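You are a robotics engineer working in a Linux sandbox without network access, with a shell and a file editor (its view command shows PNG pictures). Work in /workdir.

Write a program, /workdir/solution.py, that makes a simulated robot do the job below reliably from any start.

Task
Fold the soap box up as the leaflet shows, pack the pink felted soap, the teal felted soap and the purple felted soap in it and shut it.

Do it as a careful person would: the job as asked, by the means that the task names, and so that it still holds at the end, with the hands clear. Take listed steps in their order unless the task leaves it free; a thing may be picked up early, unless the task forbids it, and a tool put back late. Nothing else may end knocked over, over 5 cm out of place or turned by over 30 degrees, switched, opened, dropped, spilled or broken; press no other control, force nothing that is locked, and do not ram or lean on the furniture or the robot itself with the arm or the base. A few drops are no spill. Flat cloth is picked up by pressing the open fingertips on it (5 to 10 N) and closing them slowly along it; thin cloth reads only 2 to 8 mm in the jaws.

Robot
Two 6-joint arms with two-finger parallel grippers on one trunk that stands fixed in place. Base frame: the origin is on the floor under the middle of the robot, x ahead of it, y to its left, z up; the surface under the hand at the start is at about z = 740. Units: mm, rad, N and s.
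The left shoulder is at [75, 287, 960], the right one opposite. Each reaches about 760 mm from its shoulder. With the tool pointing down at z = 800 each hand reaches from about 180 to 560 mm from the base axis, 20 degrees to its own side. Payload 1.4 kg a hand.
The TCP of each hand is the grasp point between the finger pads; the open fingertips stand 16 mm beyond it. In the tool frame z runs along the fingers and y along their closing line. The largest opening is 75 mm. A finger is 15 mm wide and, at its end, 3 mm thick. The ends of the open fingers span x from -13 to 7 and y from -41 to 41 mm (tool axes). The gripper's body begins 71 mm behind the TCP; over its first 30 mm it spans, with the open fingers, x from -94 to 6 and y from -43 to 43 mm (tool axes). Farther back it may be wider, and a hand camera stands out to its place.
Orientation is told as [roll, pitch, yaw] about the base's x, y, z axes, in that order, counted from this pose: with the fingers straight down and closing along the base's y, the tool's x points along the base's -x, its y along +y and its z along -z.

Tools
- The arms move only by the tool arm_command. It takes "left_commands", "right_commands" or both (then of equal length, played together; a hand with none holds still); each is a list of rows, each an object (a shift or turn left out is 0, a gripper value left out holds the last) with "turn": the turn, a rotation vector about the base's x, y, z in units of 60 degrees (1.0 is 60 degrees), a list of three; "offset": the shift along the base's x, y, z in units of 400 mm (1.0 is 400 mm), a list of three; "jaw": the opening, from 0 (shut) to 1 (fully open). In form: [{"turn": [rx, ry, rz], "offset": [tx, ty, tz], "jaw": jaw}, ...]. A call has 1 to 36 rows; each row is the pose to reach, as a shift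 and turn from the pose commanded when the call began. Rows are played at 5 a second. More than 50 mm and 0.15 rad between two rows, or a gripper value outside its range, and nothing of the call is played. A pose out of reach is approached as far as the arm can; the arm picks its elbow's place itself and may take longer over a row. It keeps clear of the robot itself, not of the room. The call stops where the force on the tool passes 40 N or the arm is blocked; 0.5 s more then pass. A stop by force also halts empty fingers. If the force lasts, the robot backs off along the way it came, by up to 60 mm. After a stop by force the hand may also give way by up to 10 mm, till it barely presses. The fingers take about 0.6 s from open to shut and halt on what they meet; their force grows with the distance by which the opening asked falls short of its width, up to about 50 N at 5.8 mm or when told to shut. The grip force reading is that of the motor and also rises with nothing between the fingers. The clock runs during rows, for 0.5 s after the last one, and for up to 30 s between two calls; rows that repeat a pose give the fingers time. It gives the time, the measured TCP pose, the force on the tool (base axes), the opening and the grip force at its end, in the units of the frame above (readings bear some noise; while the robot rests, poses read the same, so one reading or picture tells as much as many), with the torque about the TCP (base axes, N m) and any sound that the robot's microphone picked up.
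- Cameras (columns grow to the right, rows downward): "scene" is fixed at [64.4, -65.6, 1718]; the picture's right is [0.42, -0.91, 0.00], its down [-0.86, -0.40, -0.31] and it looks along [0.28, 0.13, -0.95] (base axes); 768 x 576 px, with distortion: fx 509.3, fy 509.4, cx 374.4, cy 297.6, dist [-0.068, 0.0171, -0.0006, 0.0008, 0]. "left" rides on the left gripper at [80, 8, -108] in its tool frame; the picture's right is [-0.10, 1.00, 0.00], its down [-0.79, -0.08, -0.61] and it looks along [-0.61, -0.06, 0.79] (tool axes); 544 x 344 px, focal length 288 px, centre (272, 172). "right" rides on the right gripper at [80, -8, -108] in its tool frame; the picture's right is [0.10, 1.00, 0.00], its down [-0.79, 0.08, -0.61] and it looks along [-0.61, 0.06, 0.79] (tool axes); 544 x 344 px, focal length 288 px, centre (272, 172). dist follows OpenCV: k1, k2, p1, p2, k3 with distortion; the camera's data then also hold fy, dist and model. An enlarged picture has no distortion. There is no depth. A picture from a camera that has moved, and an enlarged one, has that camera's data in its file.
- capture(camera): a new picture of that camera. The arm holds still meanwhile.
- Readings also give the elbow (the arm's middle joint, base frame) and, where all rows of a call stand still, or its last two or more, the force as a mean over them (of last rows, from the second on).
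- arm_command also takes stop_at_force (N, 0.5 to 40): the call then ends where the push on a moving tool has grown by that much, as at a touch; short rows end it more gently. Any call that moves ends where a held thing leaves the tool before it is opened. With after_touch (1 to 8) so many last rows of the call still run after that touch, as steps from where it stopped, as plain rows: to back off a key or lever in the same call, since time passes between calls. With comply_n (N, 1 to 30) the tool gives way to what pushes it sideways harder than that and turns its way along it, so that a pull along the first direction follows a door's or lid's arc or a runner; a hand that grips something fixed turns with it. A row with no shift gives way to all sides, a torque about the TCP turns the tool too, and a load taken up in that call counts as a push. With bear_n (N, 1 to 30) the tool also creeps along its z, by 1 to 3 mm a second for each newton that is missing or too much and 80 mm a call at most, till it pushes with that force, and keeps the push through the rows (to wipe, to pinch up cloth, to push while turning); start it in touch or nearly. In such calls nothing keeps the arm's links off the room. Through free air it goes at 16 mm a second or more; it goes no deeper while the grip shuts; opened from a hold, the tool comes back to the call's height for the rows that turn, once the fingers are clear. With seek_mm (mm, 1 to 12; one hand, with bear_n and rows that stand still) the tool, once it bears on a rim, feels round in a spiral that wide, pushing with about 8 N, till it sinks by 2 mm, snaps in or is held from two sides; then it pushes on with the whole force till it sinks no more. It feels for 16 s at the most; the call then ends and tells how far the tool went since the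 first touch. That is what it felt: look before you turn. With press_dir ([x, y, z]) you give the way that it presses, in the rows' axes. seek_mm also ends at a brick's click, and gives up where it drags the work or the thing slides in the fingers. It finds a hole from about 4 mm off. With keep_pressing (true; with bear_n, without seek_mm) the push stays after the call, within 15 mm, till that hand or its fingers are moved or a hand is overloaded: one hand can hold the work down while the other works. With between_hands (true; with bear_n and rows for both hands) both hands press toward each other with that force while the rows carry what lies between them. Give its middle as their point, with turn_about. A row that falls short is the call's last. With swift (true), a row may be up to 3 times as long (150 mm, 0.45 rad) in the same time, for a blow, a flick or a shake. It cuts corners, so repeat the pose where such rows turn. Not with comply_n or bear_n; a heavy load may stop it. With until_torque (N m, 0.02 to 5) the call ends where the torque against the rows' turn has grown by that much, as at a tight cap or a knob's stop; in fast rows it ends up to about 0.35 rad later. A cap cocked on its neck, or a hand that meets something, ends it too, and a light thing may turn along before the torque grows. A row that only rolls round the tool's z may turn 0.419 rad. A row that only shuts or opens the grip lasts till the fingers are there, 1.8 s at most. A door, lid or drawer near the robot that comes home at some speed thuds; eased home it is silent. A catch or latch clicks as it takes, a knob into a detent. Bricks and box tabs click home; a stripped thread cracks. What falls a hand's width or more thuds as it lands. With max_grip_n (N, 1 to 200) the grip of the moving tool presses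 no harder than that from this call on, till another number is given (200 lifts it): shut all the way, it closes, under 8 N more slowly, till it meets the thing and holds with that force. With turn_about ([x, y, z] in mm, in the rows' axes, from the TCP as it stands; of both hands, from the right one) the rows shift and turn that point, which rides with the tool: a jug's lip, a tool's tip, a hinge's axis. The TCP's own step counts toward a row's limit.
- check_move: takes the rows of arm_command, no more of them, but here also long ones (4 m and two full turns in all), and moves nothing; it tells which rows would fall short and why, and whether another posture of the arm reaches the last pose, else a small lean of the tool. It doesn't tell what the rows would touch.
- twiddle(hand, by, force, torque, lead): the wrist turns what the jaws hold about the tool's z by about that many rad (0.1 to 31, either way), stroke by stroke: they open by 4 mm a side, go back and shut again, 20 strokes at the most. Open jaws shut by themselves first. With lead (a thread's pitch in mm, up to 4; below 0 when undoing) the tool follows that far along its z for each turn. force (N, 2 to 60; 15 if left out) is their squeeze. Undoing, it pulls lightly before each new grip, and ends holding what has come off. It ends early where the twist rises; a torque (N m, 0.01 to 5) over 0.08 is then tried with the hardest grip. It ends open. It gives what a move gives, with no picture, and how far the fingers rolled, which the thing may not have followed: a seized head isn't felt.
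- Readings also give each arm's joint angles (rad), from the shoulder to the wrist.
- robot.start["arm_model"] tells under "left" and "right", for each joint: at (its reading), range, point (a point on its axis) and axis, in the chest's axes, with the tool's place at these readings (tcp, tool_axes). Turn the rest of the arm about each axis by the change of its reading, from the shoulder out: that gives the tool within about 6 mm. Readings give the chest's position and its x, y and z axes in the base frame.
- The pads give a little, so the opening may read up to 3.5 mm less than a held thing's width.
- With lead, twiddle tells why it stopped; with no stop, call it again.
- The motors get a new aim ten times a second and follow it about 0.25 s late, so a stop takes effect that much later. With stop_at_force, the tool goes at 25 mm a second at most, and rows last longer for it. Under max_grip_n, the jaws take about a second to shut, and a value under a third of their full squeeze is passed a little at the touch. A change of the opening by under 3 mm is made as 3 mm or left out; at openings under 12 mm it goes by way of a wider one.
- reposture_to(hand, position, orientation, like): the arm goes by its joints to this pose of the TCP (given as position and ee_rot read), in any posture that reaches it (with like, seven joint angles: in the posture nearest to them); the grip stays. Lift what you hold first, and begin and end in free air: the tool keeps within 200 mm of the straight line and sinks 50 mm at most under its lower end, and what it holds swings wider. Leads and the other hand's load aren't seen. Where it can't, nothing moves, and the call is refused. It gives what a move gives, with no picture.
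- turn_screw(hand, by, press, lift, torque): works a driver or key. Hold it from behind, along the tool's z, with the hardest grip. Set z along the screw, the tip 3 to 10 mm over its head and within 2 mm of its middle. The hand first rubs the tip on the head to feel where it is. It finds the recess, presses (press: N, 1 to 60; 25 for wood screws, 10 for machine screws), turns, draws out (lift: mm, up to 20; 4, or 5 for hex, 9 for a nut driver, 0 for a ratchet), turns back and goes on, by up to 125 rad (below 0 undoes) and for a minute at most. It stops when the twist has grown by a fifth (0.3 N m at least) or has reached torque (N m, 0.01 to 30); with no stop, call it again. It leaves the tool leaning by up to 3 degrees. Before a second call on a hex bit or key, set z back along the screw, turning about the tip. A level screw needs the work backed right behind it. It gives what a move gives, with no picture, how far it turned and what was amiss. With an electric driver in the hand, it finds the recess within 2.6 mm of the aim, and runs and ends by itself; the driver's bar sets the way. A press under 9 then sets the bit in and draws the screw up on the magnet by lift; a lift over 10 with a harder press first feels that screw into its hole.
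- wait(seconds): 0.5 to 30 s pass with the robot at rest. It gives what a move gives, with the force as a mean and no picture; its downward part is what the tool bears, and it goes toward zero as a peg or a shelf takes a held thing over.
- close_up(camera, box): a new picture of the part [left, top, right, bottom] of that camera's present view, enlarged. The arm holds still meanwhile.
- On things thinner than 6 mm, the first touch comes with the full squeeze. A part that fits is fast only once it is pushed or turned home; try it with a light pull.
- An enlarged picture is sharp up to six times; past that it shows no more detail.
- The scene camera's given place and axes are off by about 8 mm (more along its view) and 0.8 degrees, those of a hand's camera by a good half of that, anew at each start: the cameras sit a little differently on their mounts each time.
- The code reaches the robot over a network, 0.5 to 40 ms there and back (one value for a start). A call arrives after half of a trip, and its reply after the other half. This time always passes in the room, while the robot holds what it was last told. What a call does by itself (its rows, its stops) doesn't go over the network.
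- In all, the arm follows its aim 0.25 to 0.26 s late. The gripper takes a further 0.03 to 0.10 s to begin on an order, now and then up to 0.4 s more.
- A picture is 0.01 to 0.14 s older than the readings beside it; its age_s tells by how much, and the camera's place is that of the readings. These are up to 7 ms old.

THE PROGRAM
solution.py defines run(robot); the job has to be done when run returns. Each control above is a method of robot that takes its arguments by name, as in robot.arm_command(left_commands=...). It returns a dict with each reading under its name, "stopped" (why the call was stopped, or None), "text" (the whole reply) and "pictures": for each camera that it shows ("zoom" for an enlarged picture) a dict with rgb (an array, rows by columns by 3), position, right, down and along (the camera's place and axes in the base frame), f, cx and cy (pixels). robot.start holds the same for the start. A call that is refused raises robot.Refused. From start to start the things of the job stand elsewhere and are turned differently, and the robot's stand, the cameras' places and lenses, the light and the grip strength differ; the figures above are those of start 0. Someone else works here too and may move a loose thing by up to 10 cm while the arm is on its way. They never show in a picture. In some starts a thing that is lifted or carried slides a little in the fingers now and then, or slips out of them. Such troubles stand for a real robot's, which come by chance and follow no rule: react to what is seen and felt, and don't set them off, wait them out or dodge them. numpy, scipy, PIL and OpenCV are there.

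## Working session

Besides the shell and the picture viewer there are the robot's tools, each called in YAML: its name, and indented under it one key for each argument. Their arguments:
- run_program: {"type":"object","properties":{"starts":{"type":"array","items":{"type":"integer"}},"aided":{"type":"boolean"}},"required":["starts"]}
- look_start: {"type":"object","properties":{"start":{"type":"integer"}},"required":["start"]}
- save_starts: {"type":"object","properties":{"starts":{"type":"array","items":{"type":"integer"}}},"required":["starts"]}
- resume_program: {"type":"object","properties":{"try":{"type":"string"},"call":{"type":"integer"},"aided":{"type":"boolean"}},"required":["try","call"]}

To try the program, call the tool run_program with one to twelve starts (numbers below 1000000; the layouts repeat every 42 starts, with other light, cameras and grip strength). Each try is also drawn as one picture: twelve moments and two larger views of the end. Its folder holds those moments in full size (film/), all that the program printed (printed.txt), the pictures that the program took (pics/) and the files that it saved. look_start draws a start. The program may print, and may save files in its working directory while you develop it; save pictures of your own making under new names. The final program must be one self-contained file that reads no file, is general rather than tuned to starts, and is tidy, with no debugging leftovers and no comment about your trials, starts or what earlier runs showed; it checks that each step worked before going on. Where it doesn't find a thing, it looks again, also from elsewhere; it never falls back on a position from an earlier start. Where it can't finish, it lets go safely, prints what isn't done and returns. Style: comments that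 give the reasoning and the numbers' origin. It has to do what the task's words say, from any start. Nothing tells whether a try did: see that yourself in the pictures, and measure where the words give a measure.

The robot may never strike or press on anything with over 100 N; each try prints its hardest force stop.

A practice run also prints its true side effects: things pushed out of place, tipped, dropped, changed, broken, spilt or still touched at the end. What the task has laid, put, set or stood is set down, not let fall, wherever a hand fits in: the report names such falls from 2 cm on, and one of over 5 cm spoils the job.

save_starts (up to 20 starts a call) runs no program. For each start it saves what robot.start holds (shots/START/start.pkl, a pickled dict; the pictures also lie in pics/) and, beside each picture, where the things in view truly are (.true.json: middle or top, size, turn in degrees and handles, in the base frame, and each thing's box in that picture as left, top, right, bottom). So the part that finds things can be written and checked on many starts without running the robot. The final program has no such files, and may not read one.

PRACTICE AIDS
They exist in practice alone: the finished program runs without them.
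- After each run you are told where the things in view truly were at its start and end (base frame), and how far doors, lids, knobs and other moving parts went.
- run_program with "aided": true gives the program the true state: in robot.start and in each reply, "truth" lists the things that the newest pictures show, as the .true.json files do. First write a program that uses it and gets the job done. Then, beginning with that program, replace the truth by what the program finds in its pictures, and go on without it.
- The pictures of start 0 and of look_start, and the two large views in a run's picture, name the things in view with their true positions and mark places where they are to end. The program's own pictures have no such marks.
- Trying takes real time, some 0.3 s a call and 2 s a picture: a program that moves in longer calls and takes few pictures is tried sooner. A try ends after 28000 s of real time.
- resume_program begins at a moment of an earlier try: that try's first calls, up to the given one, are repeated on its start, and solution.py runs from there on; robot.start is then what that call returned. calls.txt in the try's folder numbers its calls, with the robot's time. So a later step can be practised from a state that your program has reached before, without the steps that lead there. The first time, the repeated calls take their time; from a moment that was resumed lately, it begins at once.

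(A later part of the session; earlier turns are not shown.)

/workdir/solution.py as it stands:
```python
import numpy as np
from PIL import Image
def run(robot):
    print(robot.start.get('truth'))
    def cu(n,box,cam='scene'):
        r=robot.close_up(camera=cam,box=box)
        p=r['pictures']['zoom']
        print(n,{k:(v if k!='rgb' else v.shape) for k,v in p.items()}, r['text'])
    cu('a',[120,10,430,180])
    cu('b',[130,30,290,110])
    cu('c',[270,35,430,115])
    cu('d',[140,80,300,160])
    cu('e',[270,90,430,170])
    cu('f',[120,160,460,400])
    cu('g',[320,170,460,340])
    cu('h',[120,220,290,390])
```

View /workdir/tmp/a.png

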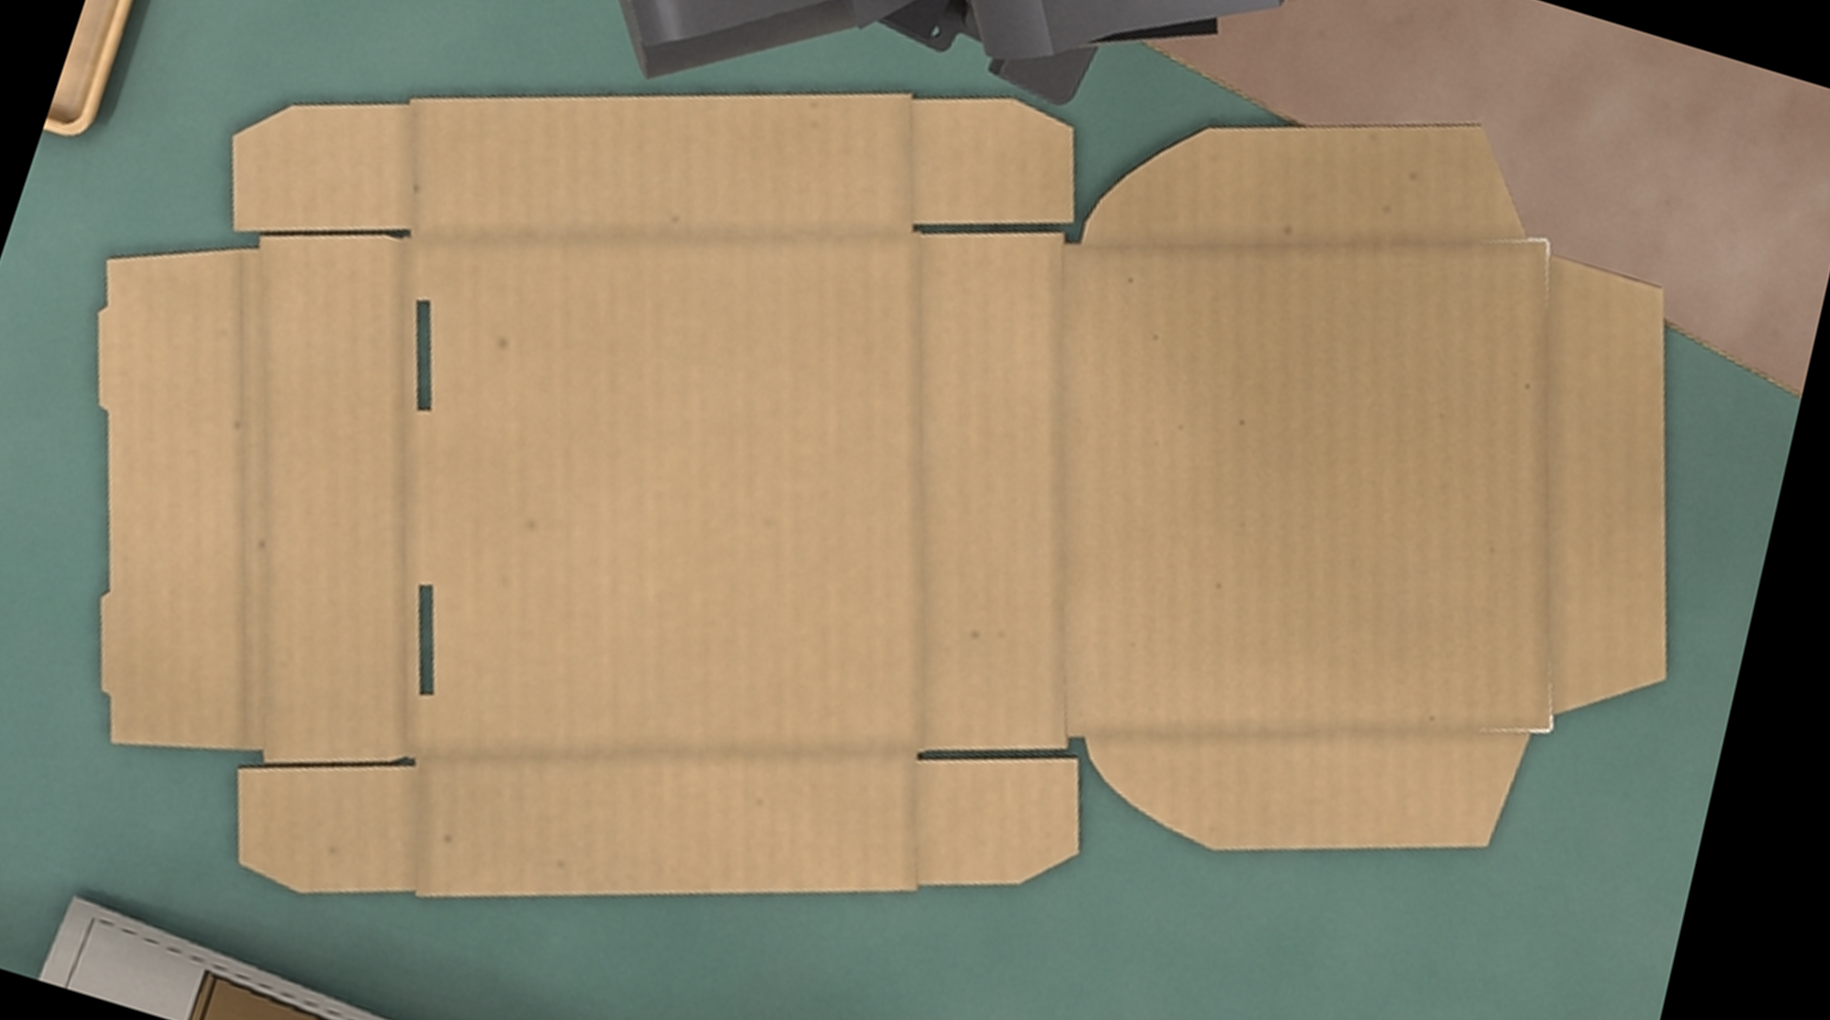

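```bash
cd /workdir; cat > lib0.py <<'E'
import numpy as np, cv2, pickle
from scipy.spatial.transform import Rotation as Rot
np.set_printoptions(precision=1,suppress=True,linewidth=200)
R0=np.diag([-1.,1,-1])
def rv(v): return Rot.from_rotvec(v).as_matrix()
def lg(R): return Rot.from_matrix(R).as_rotvec()
def Rx(d): return rv([np.radians(d),0,0])
def Ry(d): return rv([0,np.radians(d),0])
def Rz(d): return rv([0,0,np.radians(d)])
def eul(e): return Rot.from_euler('xyz',e).as_matrix()@R0
class Bot:
    def __init__(s,robot):
        s.r=robot;s.last=robot.start;s.log=[robot.start]
        s.cmd={h:s.pose(h) for h in('left','right')}
    def pose(s,h): return np.array(s.last[h+'_position'],float),eul(s.last[h+'_ee_rot'])
    def go(s,h,p=None,R=None,jaw=None,v=30,w=0.12,hold=0,**kw):
        p0,R0_=s.cmd[h]
        p=p0 if p is None else np.array(p,float);R=R0_ if R is None else R
        d=p-p0;t=lg(R@R0_.T)
        n=int(max(1,np.ceil(np.linalg.norm(d)/v),np.ceil(np.linalg.norm(t)/w)))
        fs=list(np.arange(1,n+1)/n)+[1]*hold;f0=0
        while fs:
            c,fs=fs[:36],fs[36:]
            rows=[dict(offset=list(d*(f-f0)/400),turn=list(t*(f-f0)/(np.pi/3)),**({} if jaw is None else {'jaw':jaw})) for f in c]
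            s.last=s.r.arm_command(**{h+'_commands':rows},**kw);f0=c[-1]
            if s.last['stopped']: print('STOP',s.last['stopped']);break
        s.cmd[h]=(p,R)
        return s.last
    def rep(s,h,tag=''):
        p,R=s.pose(h);c,C=s.cmd[h]
        print(tag,h,'p',p,'err',p-c,'rot',np.degrees(lg(R@C.T)),'F',np.array(s.last[h+'_contact_force']),'q',np.degrees(s.last[h+'_joint angles']),'w',s.last[h+'_gripper_width'])
    def zoom(s,X,half,cam='scene'):
        p=s.r.start['pictures']['scene'];d=np.array(X)-p['position'];z=d@p['along']
        x,y=p['cx']+p['f']*(d@p['right'])/z,p['cy']+p['f']*(d@p['down'])/z;h=half*p['f']/z
        return s.r.close_up(camera=cam,box=[int(x-h*4/3),int(y-h),int(x+h*4/3),int(y+h)])
E
cat > e1.py <<'E'
def run(robot):
    import os,sys;print(os.getcwd(),os.path.exists('/workdir/lib0.py'))
    b=Bot(robot)
    r=b.go('left',[400,300,1000],R0);b.rep('left');print(r['text'],r.keys(),r['pictures'].keys())
    P=np.array([520,-100,1000.])
    for i,R in enumerate([Ry(-90)@R0,Rx(90)@Ry(-90)@R0,Rx(-90)@Ry(-90)@R0]):
        if i==2:b.go('right',P,Ry(-90)@R0)
        b.go('right',P,R,jaw=1 if i!=2 else 0,hold=3);b.rep('right');b.zoom(P-R[:,2]*60,110)
    b.go('right',P,Ry(-90)@R0,jaw=0,hold=3);b.rep('right');b.zoom(P-R[:,2]*60,110)
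    robot.capture(camera='right')
    r=robot.close_up(camera='right',box=[200,100,344,210]);print(r['pictures']['zoom']['rgb'].shape)
    b.go('right',[400,-100,900],R0);b.rep('right')
    for d in ([20,0,0],[2,0,0],[2,0,0],[-2,0,0],[-2,0,0],[-2,0,0],[-2,0,0],[-2,0,0],[0,0,-20],[0,0,2],[0,0,2],[0,0,2],[0,0,2],[0,0,2],[0,0,2],[0,20,0],[0,-2,0],[0,-2,0],[0,-2,0],[0,-2,0],[0,0,0]):
        b.go('right',b.cmd['right'][0]+d);b.rep('right',str(d))
E
cat lib0.py e1.py > solution.py
```

```text
(no output)
```

run_program:
  starts: [11]

```text
start 11: the program ran to its end; ended at 41 s after 34 calls; force stops 0; side effects: none; picture: runs/005_start11/film.png
truly, at the start (base frame, mm): soap box middle [545.0, 94.0, 741.0], turned 29.0 degrees; pink felted soap middle [507.0, -360.0, 755.0], turned 11.0 degrees; soap box inside top [544.0, 96.0, 743.0], turned 29.0 degrees; teal felted soap middle [492.0, -277.0, 755.0], turned 11.0 degrees; purple felted soap middle [476.0, -193.0, 755.0], turned 11.0 degrees; soap box left back ear middle [396.0, 137.0, 741.0], turned to 0.0 degrees (shut 90.0, open 0.0); soap box left side middle [449.0, 41.0, 741.0], turned to 0.0 degrees (shut 90.0, open 0.0); soap box left lid wing middle [352.0, 237.0, 741.0], turned to 0.0 degrees (shut 90.0, open 0.0); soap box left front ear middle [503.0, -57.0, 741.0], turned to -0.0 degrees (shut 90.0, open 0.0); soap box back wall middle [492.0, 191.0, 741.0], turned to -0.0 degrees (shut 90.0, open 0.0); soap box lid middle [441.0, 283.0, 741.0], turned to 0.0 degrees (shut 90.0, open 0.0); soap box front wall middle [598.0, -2.0, 741.0], turned to -0.0 degrees (shut 90.0, open 0.0); soap box wall top middle [611.0, -26.0, 741.0], turned to -0.0 degrees (shut 90.0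, open 0.0); soap box lid flap middle [393.0, 371.0, 741.0], turned to 0.0 degrees (shut 90.0, open 0.0); soap box inner wall middle [624.0, -49.0, 741.0], turned to 0.0 degrees (shut 90.0, open 0.0); soap tray middle [492.0, -277.0, 746.0], turned 11.0 degrees
truly, at the end (base frame, mm): soap box middle [545.0, 94.0, 741.0], turned 29.0 degrees; pink felted soap middle [507.0, -360.0, 755.0], turned 11.0 degrees; soap box inside top [544.0, 96.0, 743.0], turned 29.0 degrees; teal felted soap middle [492.0, -277.0, 755.0], turned 11.0 degrees; purple felted soap middle [476.0, -193.0, 755.0], turned 11.0 degrees; soap box left front ear middle [503.0, -57.0, 741.0], turned to -0.0 degrees (shut 90.0, open 0.0); soap box left side middle [449.0, 41.0, 741.0], turned to 0.0 degrees (shut 90.0, open 0.0); soap box front wall middle [598.0, -2.0, 741.0], turned to -0.0 degrees (shut 90.0, open 0.0); soap tray middle [492.0, -277.0, 746.0], turned 11.0 degrees; soap box wall top middle [611.0, -26.0, 741.0], turned to -0.0 degrees (shut 90.0, open 0.0); soap box inner wall middle [624.0, -49.0, 741.0], turned to 0.0 degrees (shut 90.0, open 0.0); soap box lid middle [441.0, 283.0, 741.0], turned to 0.0 degrees (shut 90.0, open 0.0); soap box left back ear middle [396.0, 137.0, 741.0], turned to 0.0 degrees (shut 90.0, open 0.0); soap box lid flap middle [393.0, 371.0, 741.0], turned to 0.0 degrees (shut 90.0, open 0.0); soap box left lid wing middle [352.0, 237.0, 741.0], turned to 0.0 degrees (shut 90.0, open 0.0); soap box right lid wing middle [528.0, 334.0, 741.0], turned to 0.0 degrees (shut 90.0, open 0.0)
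truly, parts that move: soap box left back ear turns from 90 (shut) to 0 (open) degrees: 0 at the start, 0 to 0 on the way, 0 at the end; soap box left side turns from 90 (shut) to 0 (open) degrees: 0 at the start, 0 to 0 on the way, 0 at the end; soap box left lid wing turns from 90 (shut) to 0 (open) degrees: 0 at the start, 0 to 0 on the way, 0 at the end; soap box left front ear turns from 90 (shut) to 0 (open) degrees: -0 at the start, -0 to -0 on the way, -0 at the end; soap box back wall turns from 90 (shut) to 0 (open) degrees: -0 at the start, -0 to -0 on the way, -0 at the end; soap box lid turns from 90 (shut) to 0 (open) degrees: 0 at the start, 0 to 0 on the way, 0 at the end; soap box front wall turns from 90 (shut) to 0 (open) degrees: -0 at the start, -0 to -0 on the way, -0 at the end; soap box wall top turns from 90 (shut) to 0 (open) degrees: -0 at the start, -0 to -0 on the way, -0 at the end
] q [26.5 42.9  0.  63.2 73.4 90.3 26.5] w 0.0
[-2, 0, 0] right p [420.1 -99.  899.7] err [ 0.1  1.  -0.3] rot [-0.3 -0.1 -0. ] F [6.2 4.6 0.8] q [26.6 42.9  0.  63.9 73.3 90.3 26.6] w 0.0
[-2, 0, 0] right p [ 417.5 -100.4  896.2] err [-0.5 -0.4 -3.8] rot [-0.6  0.5  0. ] F [4.  2.  1.4] q [26.5 42.8  0.  65.  72.9 90.3 26.6] w 0.0
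[-2, 0, 0] right p [ 415.6 -100.9  895. ] err [-0.4 -0.9 -5. ] rot [-0.7  0.7  0. ] F [7.7 3.3 0.5] q [26.6 42.6  0.  65.6 72.7 90.3 26.6] w 0.0
[-2, 0, 0] right p [ 414.1 -101.5  895.7] err [ 0.1 -1.5 -4.3] rot [-0.6  0.6  0.1] F [6.1 2.7 0.3] q [26.6 42.1  0.  66.4 72.4 90.3 26.6] w 0.0
[0, 0, -20] right p [ 413.8 -100.7  879.9] err [-0.2 -0.7 -0.1] rot [-0.4  0.2  0.1] F [5.1 1.6 1.6] q [26.7 42.1  0.  69.9 68.4 90.3 26.6] w 0.0
[0, 0, 2] right p [ 413.6 -100.8  879.7] err [-0.4 -0.8 -2.3] rot [-0.4  0.2  0.1] F [ 2.4  0.3 -0.2] q [26.7 42.1  0.  70.  68.3 90.3 26.6] w 0.0
[0, 0, 2] right p [ 413.5 -101.4  879.9] err [-0.5 -1.4 -4.1] rot [-0.5  0.4  0.1] F [ 0.1  0.3 -1. ] q [26.7 42.1  0.  70.  68.5 90.3 26.6] w 0.0
[0, 0, 2] right p [ 413.2 -102.2  880.7] err [-0.8 -2.2 -5.3] rot [-0.6  0.5  0. ] F [-3.3 -1.5 -2.8] q [26.6 42.1  0.  69.8 68.9 90.3 26.6] w 0.0
[0, 0, 2] right p [ 412.2 -101.5  881.6] err [-1.8 -1.5 -6.4] rot [-0.7  0.6  0.1] F [-4.3 -2.8 -3.1] q [26.8 42.1  0.  69.6 69.2 90.3 26.6] w 0.0
[0, 0, 2] right p [ 413.2 -101.3  884.3] err [-0.8 -1.3 -5.7] rot [-0.6  0.5  0.1] F [-0.7 -2.1 -1. ] q [26.7 42.1  0.  68.9 69.8 90.3 26.6] w 0.0
[0, 0, 2] right p [ 413.7 -101.3  886.3] err [-0.3 -1.3 -5.7] rot [-0.6  0.5  0.1] F [ 0.4 -0.9 -1.5] q [26.7 42.1  0.  68.5 70.1 90.3 26.6] w 0.0
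[0, 20, 0] right p [414.5 -81.2 896.1] err [ 0.5 -1.2  4.1] rot [ 0.1 -0.8  0.1] F [-9.4 -5.8 -1.2] q [28.9 43.   0.  64.5 71.8 90.3 28.8] w 0.0
[0, -2, 0] right p [415.2 -81.9 895.9] err [1.2 0.1 3.9] rot [ 0.1 -0.8  0. ] F [1.7 1.  0.9] q [28.7 43.   0.  64.5 71.8 90.3 28.8] w 0.0
[0, -2, 0] right p [415.2 -82.9 895.7] err [1.2 1.1 3.7] rot [ 0.1 -0.7 -0.1] F [0.8 1.6 1.1] q [28.6 43.   0.  64.5 71.8 90.3 28.7] w 0.0
[0, -2, 0] right p [413.6 -84.4 893.5] err [-0.4  1.6  1.5] rot [-0.2 -0.3 -0.1] F [2.4 1.6 0.3] q [28.6 43.   0.  65.1 71.7 90.3 28.6] w 0.0
[0, -2, 0] right p [412.8 -86.6 892. ] err [-1.2  1.4  0. ] rot [-0.3  0.  -0.1] F [2.8 2.  0.6] q [28.4 43.   0.  65.5 71.7 90.3 28.4] w 0.0
[0, 0, 0] right p [412.8 -86.6 892. ] err [-1.2  1.4  0. ] rot [-0.4  0.1 -0.1] F [2.1 2.6 1.3] q [28.4 43.   0.  65.5 71.7 90.3 28.4] w 0.0
```

```bash
cd /workdir; d=$(ls -d runs/* | tail -1); cat $d/printed.txt | cut -c1-260; ls $d/pics; python3 -c "
from PIL import Image
import numpy as np,glob
f=sorted(glob.glob('$d/pics/*zoom*.png'));print(f)
I=[np.array(Image.open(x).convert('RGB')) for x in f]
Image.fromarray(np.vstack([np.hstack(I[0:2]),np.hstack(I[2:4])])).save('tmp/a.png')
"
```

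```text
/workdir/runs/005_start11 True
 left p [ 397.3  299.7 1000.4] err [-2.7 -0.3  0.4] rot [-0.1 -0.4  0.2] F [-6.7 -0.5 -3.6] q [ 0.  24.9  0.  69.5 85.3 89.9  0.1] w 75.0
t: 2.5
left_position: [397.3, 299.7, 1000.4]
left_ee_rot: [-0.002, -0.007, 0.003]
left_contact_force: [-6.7, -0.5, -3.6]
left_moment: [-0.01, -0.03, 0.06]
left_gripper_width: 75.0
left_gripper_force: 0.0
left_joint angles: [0.0, 0.435, 0.0, 1.213, 1.489, 1.569, 0.002]
left_elbow: [191.0, 299.8, 1199.8]
right_position: [231.4, -494.6, 1011.4]
right_ee_rot: [-0.01, 0.002, -0.004]
right_contact_force: [0.6, -0.3, 0.3]
right_moment: [-0.01, 0.0, 0.02]
right_gripper_width: 75.0
right_gripper_force: 0.1
right_joint angles: [-0.73, 0.07, 0.0, 1.628, 1.438, 1.58, -0.726]
right_elbow: [89.0, -326.0, 1222.9]
left joints allow a turn about the tool's z of: [2.094, -2.094]
chest position: [0.1, 0.1, 960.0]
chest axes: [[1.0, 0.0, 0.0], [0.0, 1.0, 0.0], [0.0, 0.0, 1.0]] dict_keys(['stopped', 'text', 't', 'left_position', 'left_ee_rot', 'left_contact_force', 'left_moment', 'left_gripper_width', 'left_gripper_force', 'left_joint angles', 'left_elbow', 'right_positi
 right p [ 518.7 -102.7  999.3] err [-1.3 -2.7 -0.7] rot [0.2 0.4 0. ] F [-2.3 -2.7  0.5] q [ 34.   15.7   0.  130.1 -55.2 123.9   0.6] w 75.0
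 right p [ 520.6  -98.8 1003.1] err [0.6 1.2 3.1] rot [-0.3 -0.2 -0. ] F [ 0.6 -0.2  2. ] q [ 28.1  20.5   0.  137.6 -68.3 118.2  89.6] w 75.0
 right p [ 519.8 -101.7 1000.2] err [-0.2 -1.7  0.2] rot [ 0.   0.2 -0.1] F [-2.8 -1.7  2.2] q [ 39.6  27.9   0.  125.5 -63.2 129.7 -89.9] w 0.0
 right p [521.4 -98.6 998.6] err [ 1.4  1.4 -1.4] rot [-0.2  0.1 -0.3] F [ 2.3  1.7 -1.7] q [ 34.4  17.    0.  128.9 -55.7 124.7  -0.1] w 0.0
(344, 544, 3)
 right p [398.2 -99.4 902.2] err [-1.8  0.6  2.2] rot [-0.1 -0.3 -0. ] F [-6.  -2.3 -1.4] q [27.8 37.3  0.  72.7 69.8 90.3 27.8] w 0.0
[20, 0, 0] right p [419.  -99.2 901.9] err [-1.   0.8  1.9] rot [-0.  -0.6 -0.1] F [-9.6 -4.7 -2.2] q [26.6 41.8  0.  65.2 72.5 90.3 26.7] w 0.0
[2, 0, 0] right p [420.9 -98.9 902.3] err [-1.1  1.1  2.3] rot [-0.  -0.6 -0.1] F [-5.  -2.3 -0.7] q [26.5 42.4  0.  64.1 73.  90.3 26.6] w 0.0
[2, 0, 0] right p [422.8 -98.4 901.8] err [-1.2  1.6  1.8] rot [-0.1 -0.6 -0.1] F [-6.1 -2.3 -1.1] q [26.5 43.   0.  63.2 73.3 90.3 26.5] w 0.0
[-2, 0, 0] right p [422.7 -98.4 902. ] err [0.7 1.6 2. ] rot [-0.1 -0.6 -0.1] F [-1.9 -0.7  0.3] q [26.5 42.9  0.  63.2 73.4 90.3 26.5] w 0.0
[-2, 0, 0] right p [420.1 -99.  899.7] err [ 0.1  1.  -0.3] rot [-0.3 -0.1 -0. ] F [6.2 4.6 0.8] q [26.6 42.9  0.  63.9 73.3 90.3 26.6] w 0.0
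[-2, 0, 0] right p [ 417.5 -100.4  896.2] err [-0.5 -0.4 -3.8] rot [-0.6  0.5  0. ] F [4.  2.  1.4] q [26.5 42.8  0.  65.  72.9 90.3 26.6] w 0.0
[-2, 0, 0] right p [ 415.6 -100.9  895. ] err [-0.4 -0.9 -5. ] rot [-0.7  0.7  0. ] F [7.7 3.3 0.5] q [26.6 42.6  0.  65.6 72.7 90.3 26.6] w 0.0
[-2, 0, 0] right p [ 414.1 -101.5  895.7] err [ 0.1 -1.5 -4.3] rot [-0.6  0.6  0.1] F [6.1 2.7 0.3] q [26.6 42.1  0.  66.4 72.4 90.3 26.6] w 0.0
[0, 0, -20] right p [ 413.8 -100.7  879.9] err [-0.2 -0.7 -0.1] rot [-0.4  0.2  0.1] F [5.1 1.6 1.6] q [26.7 42.1  0.  69.9 68.4 90.3 26.6] w 0.0
[0, 0, 2] right p [ 413.6 -100.8  879.7] err [-0.4 -0.8 -2.3] rot [-0.4  0.2  0.1] F [ 2.4  0.3 -0.2] q [26.7 42.1  0.  70.  68.3 90.3 26.6] w 0.0
[0, 0, 2] right p [ 413.5 -101.4  879.9] err [-0.5 -1.4 -4.1] rot [-0.5  0.4  0.1] F [ 0.1  0.3 -1. ] q [26.7 42.1  0.  70.  68.5 90.3 26.6] w 0.0
[0, 0, 2] right p [ 413.2 -102.2  880.7] err [-0.8 -2.2 -5.3] rot [-0.6  0.5  0. ] F [-3.3 -1.5 -2.8] q [26.6 42.1  0.  69.8 68.9 90.3 26.6] w 0.0
[0, 0, 2] right p [ 412.2 -101.5  881.6] err [-1.8 -1.5 -6.4] rot [-0.7  0.6  0.1] F [-4.3 -2.8 -3.1] q [26.8 42.1  0.  69.6 69.2 90.3 26.6] w 0.0
[0, 0, 2] right p [ 413.2 -101.3  884.3] err [-0.8 -1.3 -5.7] rot [-0.6  0.5  0.1] F [-0.7 -2.1 -1. ] q [26.7 42.1  0.  68.9 69.8 90.3 26.6] w 0.0
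[0, 0, 2] right p [ 413.7 -101.3  886.3] err [-0.3 -1.3 -5.7] rot [-0.6  0.5  0.1] F [ 0.4 -0.9 -1.5] q [26.7 42.1  0.  68.5 70.1 90.3 26.6] w 0.0
[0, 20, 0] right p [414.5 -81.2 896.1] err [ 0.5 -1.2  4.1] rot [ 0.1 -0.8  0.1] F [-9.4 -5.8 -1.2] q [28.9 43.   0.  64.5 71.8 90.3 28.8] w 0.0
[0, -2, 0] right p [415.2 -81.9 895.9] err [1.2 0.1 3.9] rot [ 0.1 -0.8  0. ] F [1.7 1.  0.9] q [28.7 43.   0.  64.5 71.8 90.3 28.8] w 0.0
[0, -2, 0] right p [415.2 -82.9 895.7] err [1.2 1.1 3.7] rot [ 0.1 -0.7 -0.1] F [0.8 1.6 1.1] q [28.6 43.   0.  64.5 71.8 90.3 28.7] w 0.0
[0, -2, 0] right p [413.6 -84.4 893.5] err [-0.4  1.6  1.5] rot [-0.2 -0.3 -0.1] F [2.4 1.6 0.3] q [28.6 43.   0.  65.1 71.7 90.3 28.6] w 0.0
[0, -2, 0] right p [412.8 -86.6 892. ] err [-1.2  1.4  0. ] rot [-0.3  0.  -0.1] F [2.8 2.  0.6] q [28.4 43.   0.  65.5 71.7 90.3 28.4] w 0.0
[0, 0, 0] right p [412.8 -86.6 892. ] err [-1.2  1.4  0. ] rot [-0.4  0.1 -0.1] F [2.1 2.6 1.3] q [28.4 43.   0.  65.5 71.7 90.3 28.4] w 0.0
000_left.json
000_left.png
000_right.json
000_right.png
000_scene.json
000_scene.png
004_zoom.json
004_zoom.png
006_zoom.json
006_zoom.png
010_zoom.json
010_zoom.png
013_zoom.json
013_zoom.png
014_right.json
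014_right.png
015_zoom.json
015_zoom.png
['runs/005_start11/pics/004_zoom.png', 'runs/005_start11/pics/006_zoom.png', 'runs/005_start11/pics/010_zoom.png', 'runs/005_start11/pics/013_zoom.png', 'runs/005_start11/pics/015_zoom.png']
```

View /workdir/tmp/a.png

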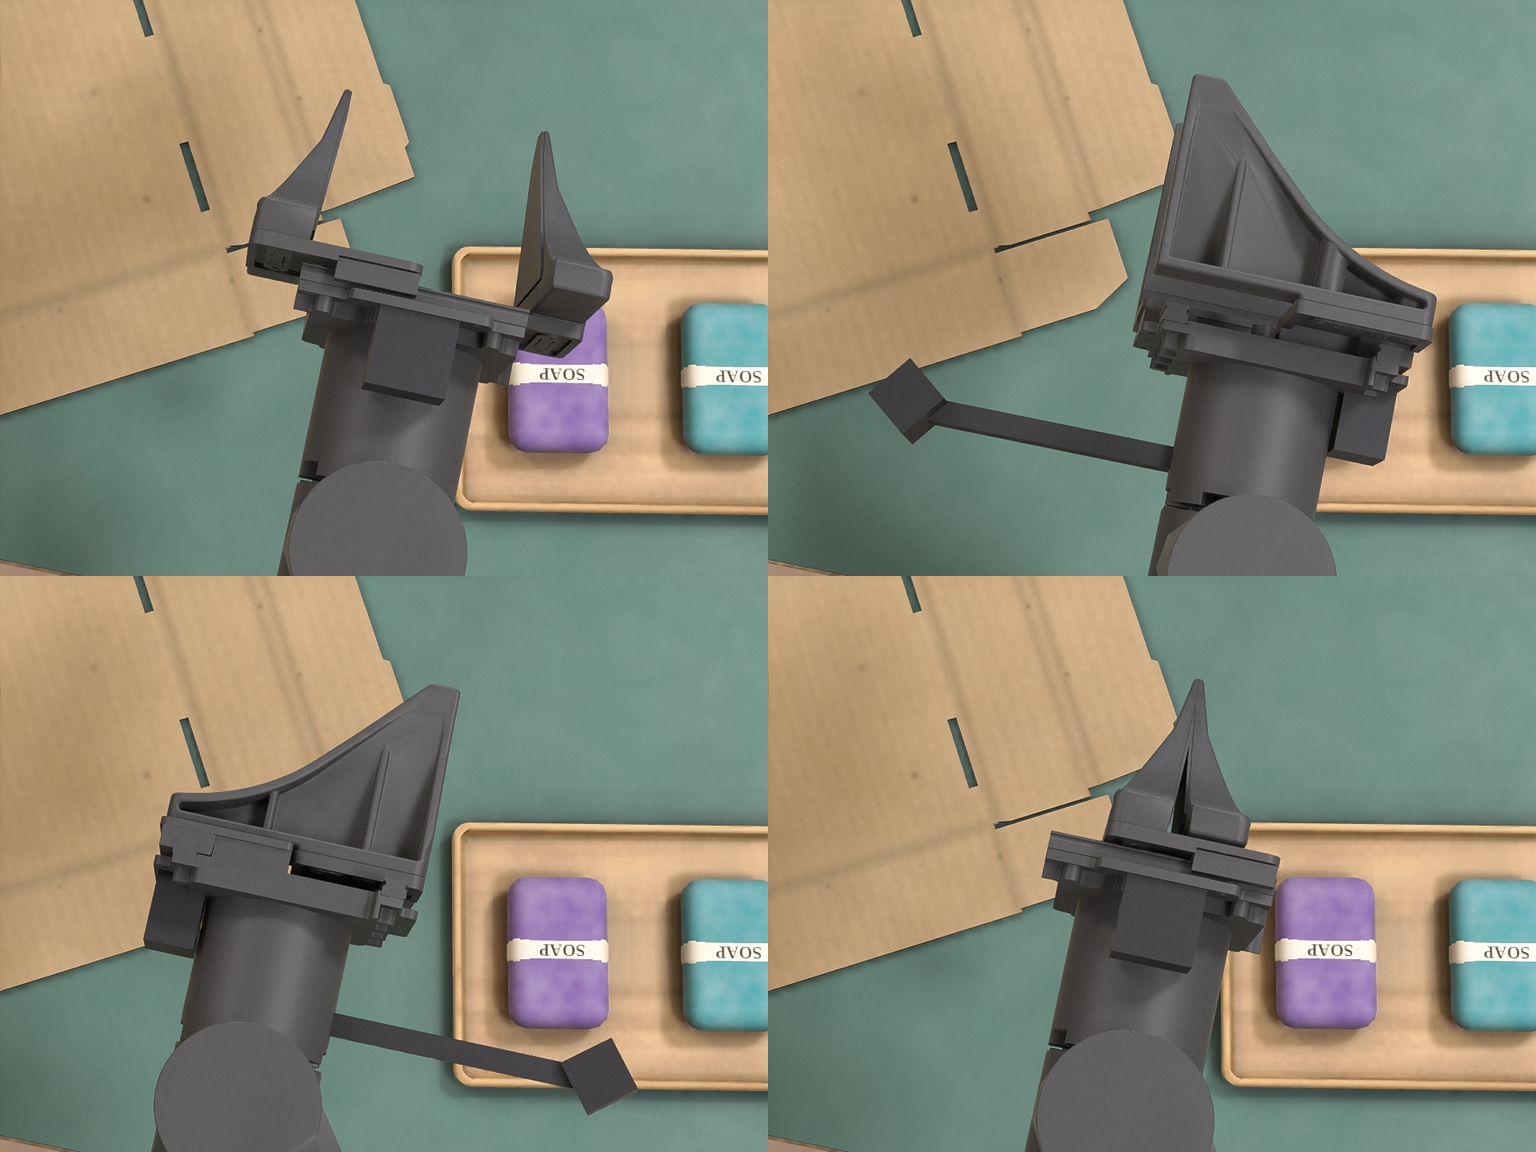

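```bash
cd /workdir; cat > lib0.py <<'E'
import numpy as np, cv2, pickle
from scipy.spatial.transform import Rotation as Rot
np.set_printoptions(precision=1,suppress=True,linewidth=200)
R0=np.diag([-1.,1,-1])
def rv(v): return Rot.from_rotvec(v).as_matrix()
def lg(R): return Rot.from_matrix(R).as_rotvec()
def Rx(d): return rv([np.radians(d),0,0])
def Ry(d): return rv([0,np.radians(d),0])
def Rz(d): return rv([0,0,np.radians(d)])
def eul(e): return Rot.from_euler('xyz',e).as_matrix()@R0
LOG=None
def log(*a):
    global LOG
    if LOG is None: LOG=open('log.txt','w')
    print(*a,file=LOG,flush=True)
class Bot:
    def __init__(s,robot):
        s.r=robot;s.last=robot.start;s.rec=[]
        s.cmd={h:s.pose(h) for h in('left','right')}
    def pose(s,h): return np.array(s.last[h+'_position'],float),eul(s.last[h+'_ee_rot'])
    def path(s,h,way,jaw=None,v=30,w=0.12,hold=0,**kw):
        P=[];p0,Q=s.cmd[h]
        for p,R in way:
            p=p0 if p is None else np.array(p,float);R=Q if R is None else R
            d=p-p0;t=lg(R@Q.T)
            n=int(max(1,np.ceil(np.linalg.norm(d)/v),np.ceil(np.linalg.norm(t)/w)))
            P+=[(p0+d*f,rv(t*f)@Q) for f in np.arange(1,n+1)/n];p0,Q=p,R
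        P+=[P[-1]]*hold
        while P:
            c,P=P[:36],P[36:];p0,Q=s.cmd[h]
            rows=[dict(offset=list((p-p0)/400),turn=list(lg(R@Q.T)/(np.pi/3)),**({} if jaw is None else {'jaw':jaw})) for p,R in c]
            s.last=s.r.arm_command(**{h+'_commands':rows},**kw);s.cmd[h]=c[-1]
            s.rec.append((dict(s.cmd),{k:v for k,v in s.last.items() if k not in('pictures',)}))
            if s.last['stopped']: log('STOP',s.last['stopped'],s.last['text'][:300]);break
        return s.last
    def go(s,h,p=None,R=None,**kw): return s.path(h,[(p,R)],**kw)
    def rep(s,h,tag=''):
        p,R=s.pose(h);c,C=s.cmd[h]
        log(tag,h,'p',p,'err',p-c,'rot',np.degrees(lg(R@C.T)),'F',np.array(s.last[h+'_contact_force']),'q',np.degrees(s.last[h+'_joint angles']).round()[[0,1,3,4,5,6]],'w',s.last[h+'_gripper_width'])
    def zoom(s,X,half,cam='scene'):
        p=s.r.start['pictures']['scene'];d=np.array(X)-p['position'];z=d@p['along']
        x,y=p['cx']+p['f']*(d@p['right'])/z,p['cy']+p['f']*(d@p['down'])/z;h=half*p['f']/z
        return s.r.close_up(camera=cam,box=[int(x-h*4/3),int(y-h),int(x+h*4/3),int(y+h)])
    def truth(s,tag='',r=None):
        r=r or s.r.capture(camera='scene')
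        T={t['name']:t for t in r['truth']}
        b=T.get('soap box',{})
        log(tag,b.get('centre'),b.get('yaw'),b.get('tilt'),{k[9:]:v['now'] for k,v in T.items() if 'now' in v and abs(v['now'])>0.5})
        return T
    def save(s): pickle.dump(s.rec,open('rec.pkl','wb'))
E
cat > e2.py <<'E'
def run(robot):
    b=Bot(robot)
    T={t['name']:t for t in robot.start['truth']};c=np.array(T['soap box']['centre']);c[2]=740;B=Rz(T['soap box']['yaw'])
    W=lambda u,v,z:c+B@np.array([u,v,z])
    b.go('left',W(-150,150,150),B@Rz(-90)@R0,jaw=0);b.rep('left')
    Rr=B@Rx(25)@Rz(-90+180)@R0
    b.go('right',W(20,-60,120),Rr,jaw=0);b.rep('right')
    b.go('right',W(20,-60,35));b.rep('right')
    for z in (25,20,15,10,5,0,-5): b.go('right',W(20,-60,z),v=5);b.rep('right',z)
    b.go('left',W(-150,50,35));b.rep('left')
    for z in (25,20,15,10,5): b.go('left',W(-150,50,z),v=5);b.rep('left',z)
    for u in (-140,-135,-130,-125): b.go('left',W(u,50,10),v=5);b.rep('left',u)
    b.truth()
    for a in (10,20,30,45,60,75,90):
        r=40;b.go('left',W(-86.5-r*np.cos(np.radians(a)),50,12+r*np.sin(np.radians(a))),v=4);b.rep('left',a);b.truth()
    b.go('left',W(-150,50,50));b.truth('released')
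    robot.wait(seconds=10);b.truth('10s')
    b.save()
E
cat lib0.py e2.py > solution.py
cat > last.sh <<'E'
#!/bin/bash
cd /workdir; d=$(ls -d runs/* | sort -t/ -k2 -n | tail -1); echo $d; cat $d/log.txt | cut -c1-${1:-230}; tail -15 $d/printed.txt | cut -c1-300
E
chmod +x last.sh
```

```text
(no output)
```

run_program:
  starts: [12]
  aided: true

```text
start 12: the program ran to its end; ended at 42 s after 39 calls; force stops 0; side effects: soap box is still touched; picture: runs/006_start12/film.png
truly, at the start (base frame, mm): soap box middle [430.0, 87.0, 741.0], turned 3.0 degrees; pink felted soap middle [366.0, -332.0, 755.0], turned 0.0 degrees; soap box inside top [430.0, 89.0, 743.0], turned 3.0 degrees; teal felted soap middle [365.0, -247.0, 755.0], turned 0.0 degrees; purple felted soap middle [365.0, -162.0, 755.0], turned 0.0 degrees; soap box left side middle [320.0, 81.0, 741.0], turned to 0.0 degrees (shut 90.0, open 0.0); soap tray middle [365.0, -247.0, 746.0], turned 0.0 degrees; soap box left back ear middle [315.0, 191.0, 741.0], turned to 0.0 degrees (shut 90.0, open 0.0); soap box left front ear middle [327.0, -31.0, 741.0], turned to -0.0 degrees (shut 90.0, open 0.0); soap box back wall middle [424.0, 197.0, 741.0], turned to -0.0 degrees (shut 90.0, open 0.0); soap box front wall middle [436.0, -23.0, 741.0], turned to -0.0 degrees (shut 90.0, open 0.0); soap box wall top middle [438.0, -50.0, 741.0], turned to -0.0 degrees (shut 90.0, open 0.0); soap box inner wall middle [439.0, -76.0, 741.0], turned to 0.0 degrees (shut 90.0, open 0.0); soap box left lid wing middle [318.0, 300.0, 741.0], turned to 0.0 degrees (shut 90.0, open 0.0); soap box right side middle [540.0, 93.0, 741.0], turned to 0.0 degrees (shut 90.0, open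 0.0); soap box lid middle [419.0, 302.0, 741.0], turned to 0.0 degrees (shut 90.0, open 0.0)
truly, at the end (base frame, mm): soap box middle [436.0, 91.0, 741.0], turned 2.0 degrees; pink felted soap middle [366.0, -332.0, 755.0], turned 0.0 degrees; soap box inside top [436.0, 92.0, 743.0], turned 2.0 degrees; teal felted soap middle [365.0, -247.0, 755.0], turned 0.0 degrees; purple felted soap middle [365.0, -162.0, 755.0], turned 0.0 degrees; soap box front wall middle [440.0, -20.0, 742.0], turned to 0.0 degrees (shut 90.0, open 0.0); soap box left back ear middle [323.0, 197.0, 742.0], turned to 0.0 degrees (shut 90.0, open 0.0); soap box wall top middle [440.0, -47.0, 742.0], turned to -0.0 degrees (shut 90.0, open 0.0); soap box left side middle [326.0, 87.0, 742.0], turned to 0.1 degrees (shut 90.0, open 0.0); soap box right front ear middle [550.0, -18.0, 742.0], turned to 0.0 degrees (shut 90.0, open 0.0); soap box inner wall middle [441.0, -73.0, 742.0], turned to -0.0 degrees (shut 90.0, open 0.0); soap box right side middle [546.0, 94.0, 742.0], turned to 0.0 degrees (shut 90.0, open 0.0); soap box left front ear middle [330.0, -25.0, 742.0], turned to 0.0 degrees (shut 90.0, open 0.0); soap box back wall middle [433.0, 201.0, 741.0], turned to 0.0 degrees (shut 90.0, open 0.0); soap box left lid wing middle [329.0, 306.0, 742.0], turned to 0.0 degrees (shut 90.0, open 0.0); soap box right back ear middle [543.0, 204.0, 742.0], turned to 0.0 degrees (shut 90.0, open 0.0)
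truly, parts that move: soap box left side turns from 90 (shut) to 0 (open) degrees: 0 at the start, 0 to 0.1 on the way, 0.1 at the end; soap box left back ear turns from 90 (shut) to 0 (open) degrees: 0 at the start, 0 to 0 on the way, 0 at the end; soap box left front ear turns from 90 (shut) to 0 (open) degrees: -0 at the start, -0 to -0 on the way, 0 at the end; soap box back wall turns from 90 (shut) to 0 (open) degrees: -0 at the start, -0 to -0 on the way, 0 at the end; soap box front wall turns from 90 (shut) to 0 (open) degrees: -0 at the start, -0 to -0 on the way, 0 at the end; soap box wall top turns from 90 (shut) to 0 (open) degrees: -0 at the start, -0 to -0 on the way, -0 at the end; soap box inner wall turns from 90 (shut) to 0 (open) degrees: 0 at the start, 0 to 0 on the way, -0 at the end; soap box left lid wing turns from 90 (shut) to 0 (open) degrees: 0 at the start, 0 to 0 on the way, 0 at the end
```

```bash
cd /workdir; ./last.sh
```

```text
runs/006_start12
 left p [272.8 229.9 889.7] err [ 0.4  1.  -0.3] rot [0.3 0.2 0. ] F [ 3.1 -2.1  0.7] q [ 28.  -2. 128.  55.  90. -59.] w 0.0
 right p [453.7  25.7 864.5] err [ 0.6 -2.4  4.5] rot [ 0.  -0.6 -0.6] F [-7.7 -5.8 -2. ] q [ 37.  50.  60.  55.  70. -53.] w 0.0
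 right p [456.4  27.5 782.2] err [ 3.3 -0.6  7.2] rot [ 0.2 -0.8 -0.4] F [-0.4 -0.8  1.8] q [ 37.  56.  68.  41.  70. -53.] w 0.0
25 right p [456.1  28.  772.4] err [ 3.  -0.1  7.4] rot [ 0.1 -0.8 -0.3] F [-3.9 -2.3  2.9] q [ 37.  57.  69.  39.  70. -53.] w 0.0
20 right p [456.9  28.  767.3] err [ 3.8 -0.1  7.3] rot [ 0.1 -0.8 -0.4] F [-0.6  0.   0.6] q [ 37.  57.  69.  39.  70. -53.] w 0.0
15 right p [457.1  28.2 762.9] err [4.  0.1 7.9] rot [ 0.1 -0.8 -0.3] F [1.  0.6 1.4] q [ 37.  58.  69.  38.  70. -53.] w 0.0
10 right p [457.2  28.3 761.5] err [ 4.1  0.2 11.5] rot [ 0.1 -1.  -0.4] F [3.7 1.3 2.2] q [ 37.  58.  69.  38.  70. -53.] w 0.0
5 right p [457.2  28.3 761. ] err [ 4.1  0.2 16. ] rot [ 0.1 -0.9 -0.3] F [-0.7  0.   5.5] q [ 37.  58.  69.  38.  70. -53.] w 0.0
0 right p [457.1  28.5 760.7] err [ 4.   0.4 20.7] rot [ 0.1 -0.9 -0.3] F [-4.3 -3.8  7.1] q [ 37.  58.  69.  38.  70. -53.] w 0.0
-5 right p [456.8  29.2 760.3] err [ 3.7  1.1 25.3] rot [ 0.1 -0.9 -0.3] F [-4.  -3.7  9.2] q [ 37.  58.  69.  37.  70. -53.] w 0.0
 left p [277.1 131.  776.8] err [-0.5  1.9  1.8] rot [-0.2 -0.2  0.1] F [-2.7  4.9  1.9] q [ 44.  25. 125.  30.  90. -43.] w 0.0
25 left p [278.2 129.6 767.7] err [0.6 0.5 2.7] rot [-0.3 -0.2 -0. ] F [-0.6  2.1  2.7] q [ 44.  27. 125.  28.  90. -43.] w 0.0
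20 left p [278.  129.7 762.3] err [0.4 0.6 2.3] rot [-0.1 -0.1 -0. ] F [0.9 1.9 3.6] q [ 44.  28. 125.  27.  90. -43.] w 0.0
15 left p [278.8 129.7 757.3] err [1.2 0.6 2.3] rot [-0.1 -0.1  0.1] F [-0.8  1.7  0.8] q [ 44.  29. 125.  26.  90. -43.] w 0.0
10 left p [279.  128.7 756.1] err [ 1.4 -0.4  6.1] rot [-0.3 -0.3  0.1] F [-0.5  2.   5.3] q [ 44.  29. 126.  25.  90. -43.] w 0.0
5 left p [280.  129.  755.5] err [ 2.4 -0.1 10.5] rot [-0.3 -0.4  0.2] F [-1.3 -0.7  7.5] q [ 44.  29. 126.  25.  90. -43.] w 0.0
-140 left p [281.1 130.3 755.6] err [-6.5  0.7  5.6] rot [0.7 0.7 0.1] F [-4.   0.4  5.3] q [ 44.  30. 124.  27.  90. -43.] w 0.0
-135 left p [282.  130.9 755.1] err [-10.6   1.    5.1] rot [0.7 1.6 0.1] F [-4.6  0.4  5.3] q [ 43.  30. 123.  28.  89. -44.] w 0.0
-130 left p [282.9 131.6 755. ] err [-14.7   1.5   5. ] rot [0.6 2.6 0.2] F [-5.3  0.   4.9] q [ 43.  31. 122.  29.  89. -44.] w 0.0
-125 left p [285.1 133.5 754.6] err [-17.5   3.1   4.6] rot [0.7 3.3 0.3] F [-7.  -0.1  5.9] q [ 42.  31. 122.  30.  88. -45.] w 0.0
 [432.0, 88.0, 741.0] 3.0 0 {}
10 left p [287.3 135.3 756.6] err [-14.4   5.   -2.3] rot [1.  3.  0.3] F [-1.4 -0.7 -1.3] q [ 41.  31. 122.  30.  89. -45.] w 0.0
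 [434.0, 89.0, 741.0] 2.0 0 {}
20 left p [290.2 135.9 760. ] err [-13.3   5.5  -5.7] rot [1.1 2.7 0.3] F [-2.4 -1.2 -2.6] q [ 41.  31. 121.  31.  89. -45.] w 0.0
 [436.0, 90.0, 741.0] 2.0 0 {}
30 left p [300.9 131.2 767.3] err [-5.5  0.6 -4.7] rot [0.1 1.  0.1] F [-0.7 -0.3 -2.4] q [ 41.  30. 120.  31.  89. -46.] w 0.0
 [436.0, 90.0, 741.0] 2.0 0 {}
45 left p [307.2 131.5 775.1] err [-5.6  0.6 -5.2] rot [0.2 1.  0.1] F [ 0.1 -0.9 -2.4] q [ 40.  29. 118.  33.  89. -47.] w 0.0
 [436.0, 90.0, 741.0] 2.0 0 {}
60 left p [316.1 131.8 782.4] err [-4.9  0.4 -4.2] rot [0.1 0.9 0.1] F [-0.5 -0.8 -2.6] q [ 39.  29. 116.  35.  89. -48.] w 0.0
 [436.0, 90.0, 741.0] 2.0 0 {}
75 left p [318.1 136.4 788.2] err [-12.6   4.5  -2.4] rot [ 1.1  2.1 -0.1] F [-6.2  2.3  0.3] q [ 38.  29. 114.  39.  90. -49.] w 0.0
 [436.0, 90.0, 741.0] 2.0 0 {}
90 left p [321.  136.9 789.2] err [-20.    4.5  -2.8] rot [ 1.2  2.2 -0.2] F [-5.3  1.7  0.5] q [ 38.  30. 114.  39.  90. -49.] w 0.0
 [436.0, 90.0, 741.0] 2.0 0 {}
released [436.0, 90.0, 741.0] 2.0 0 {}
10s [436.0, 91.0, 741.0] 2.0 0 {}
```

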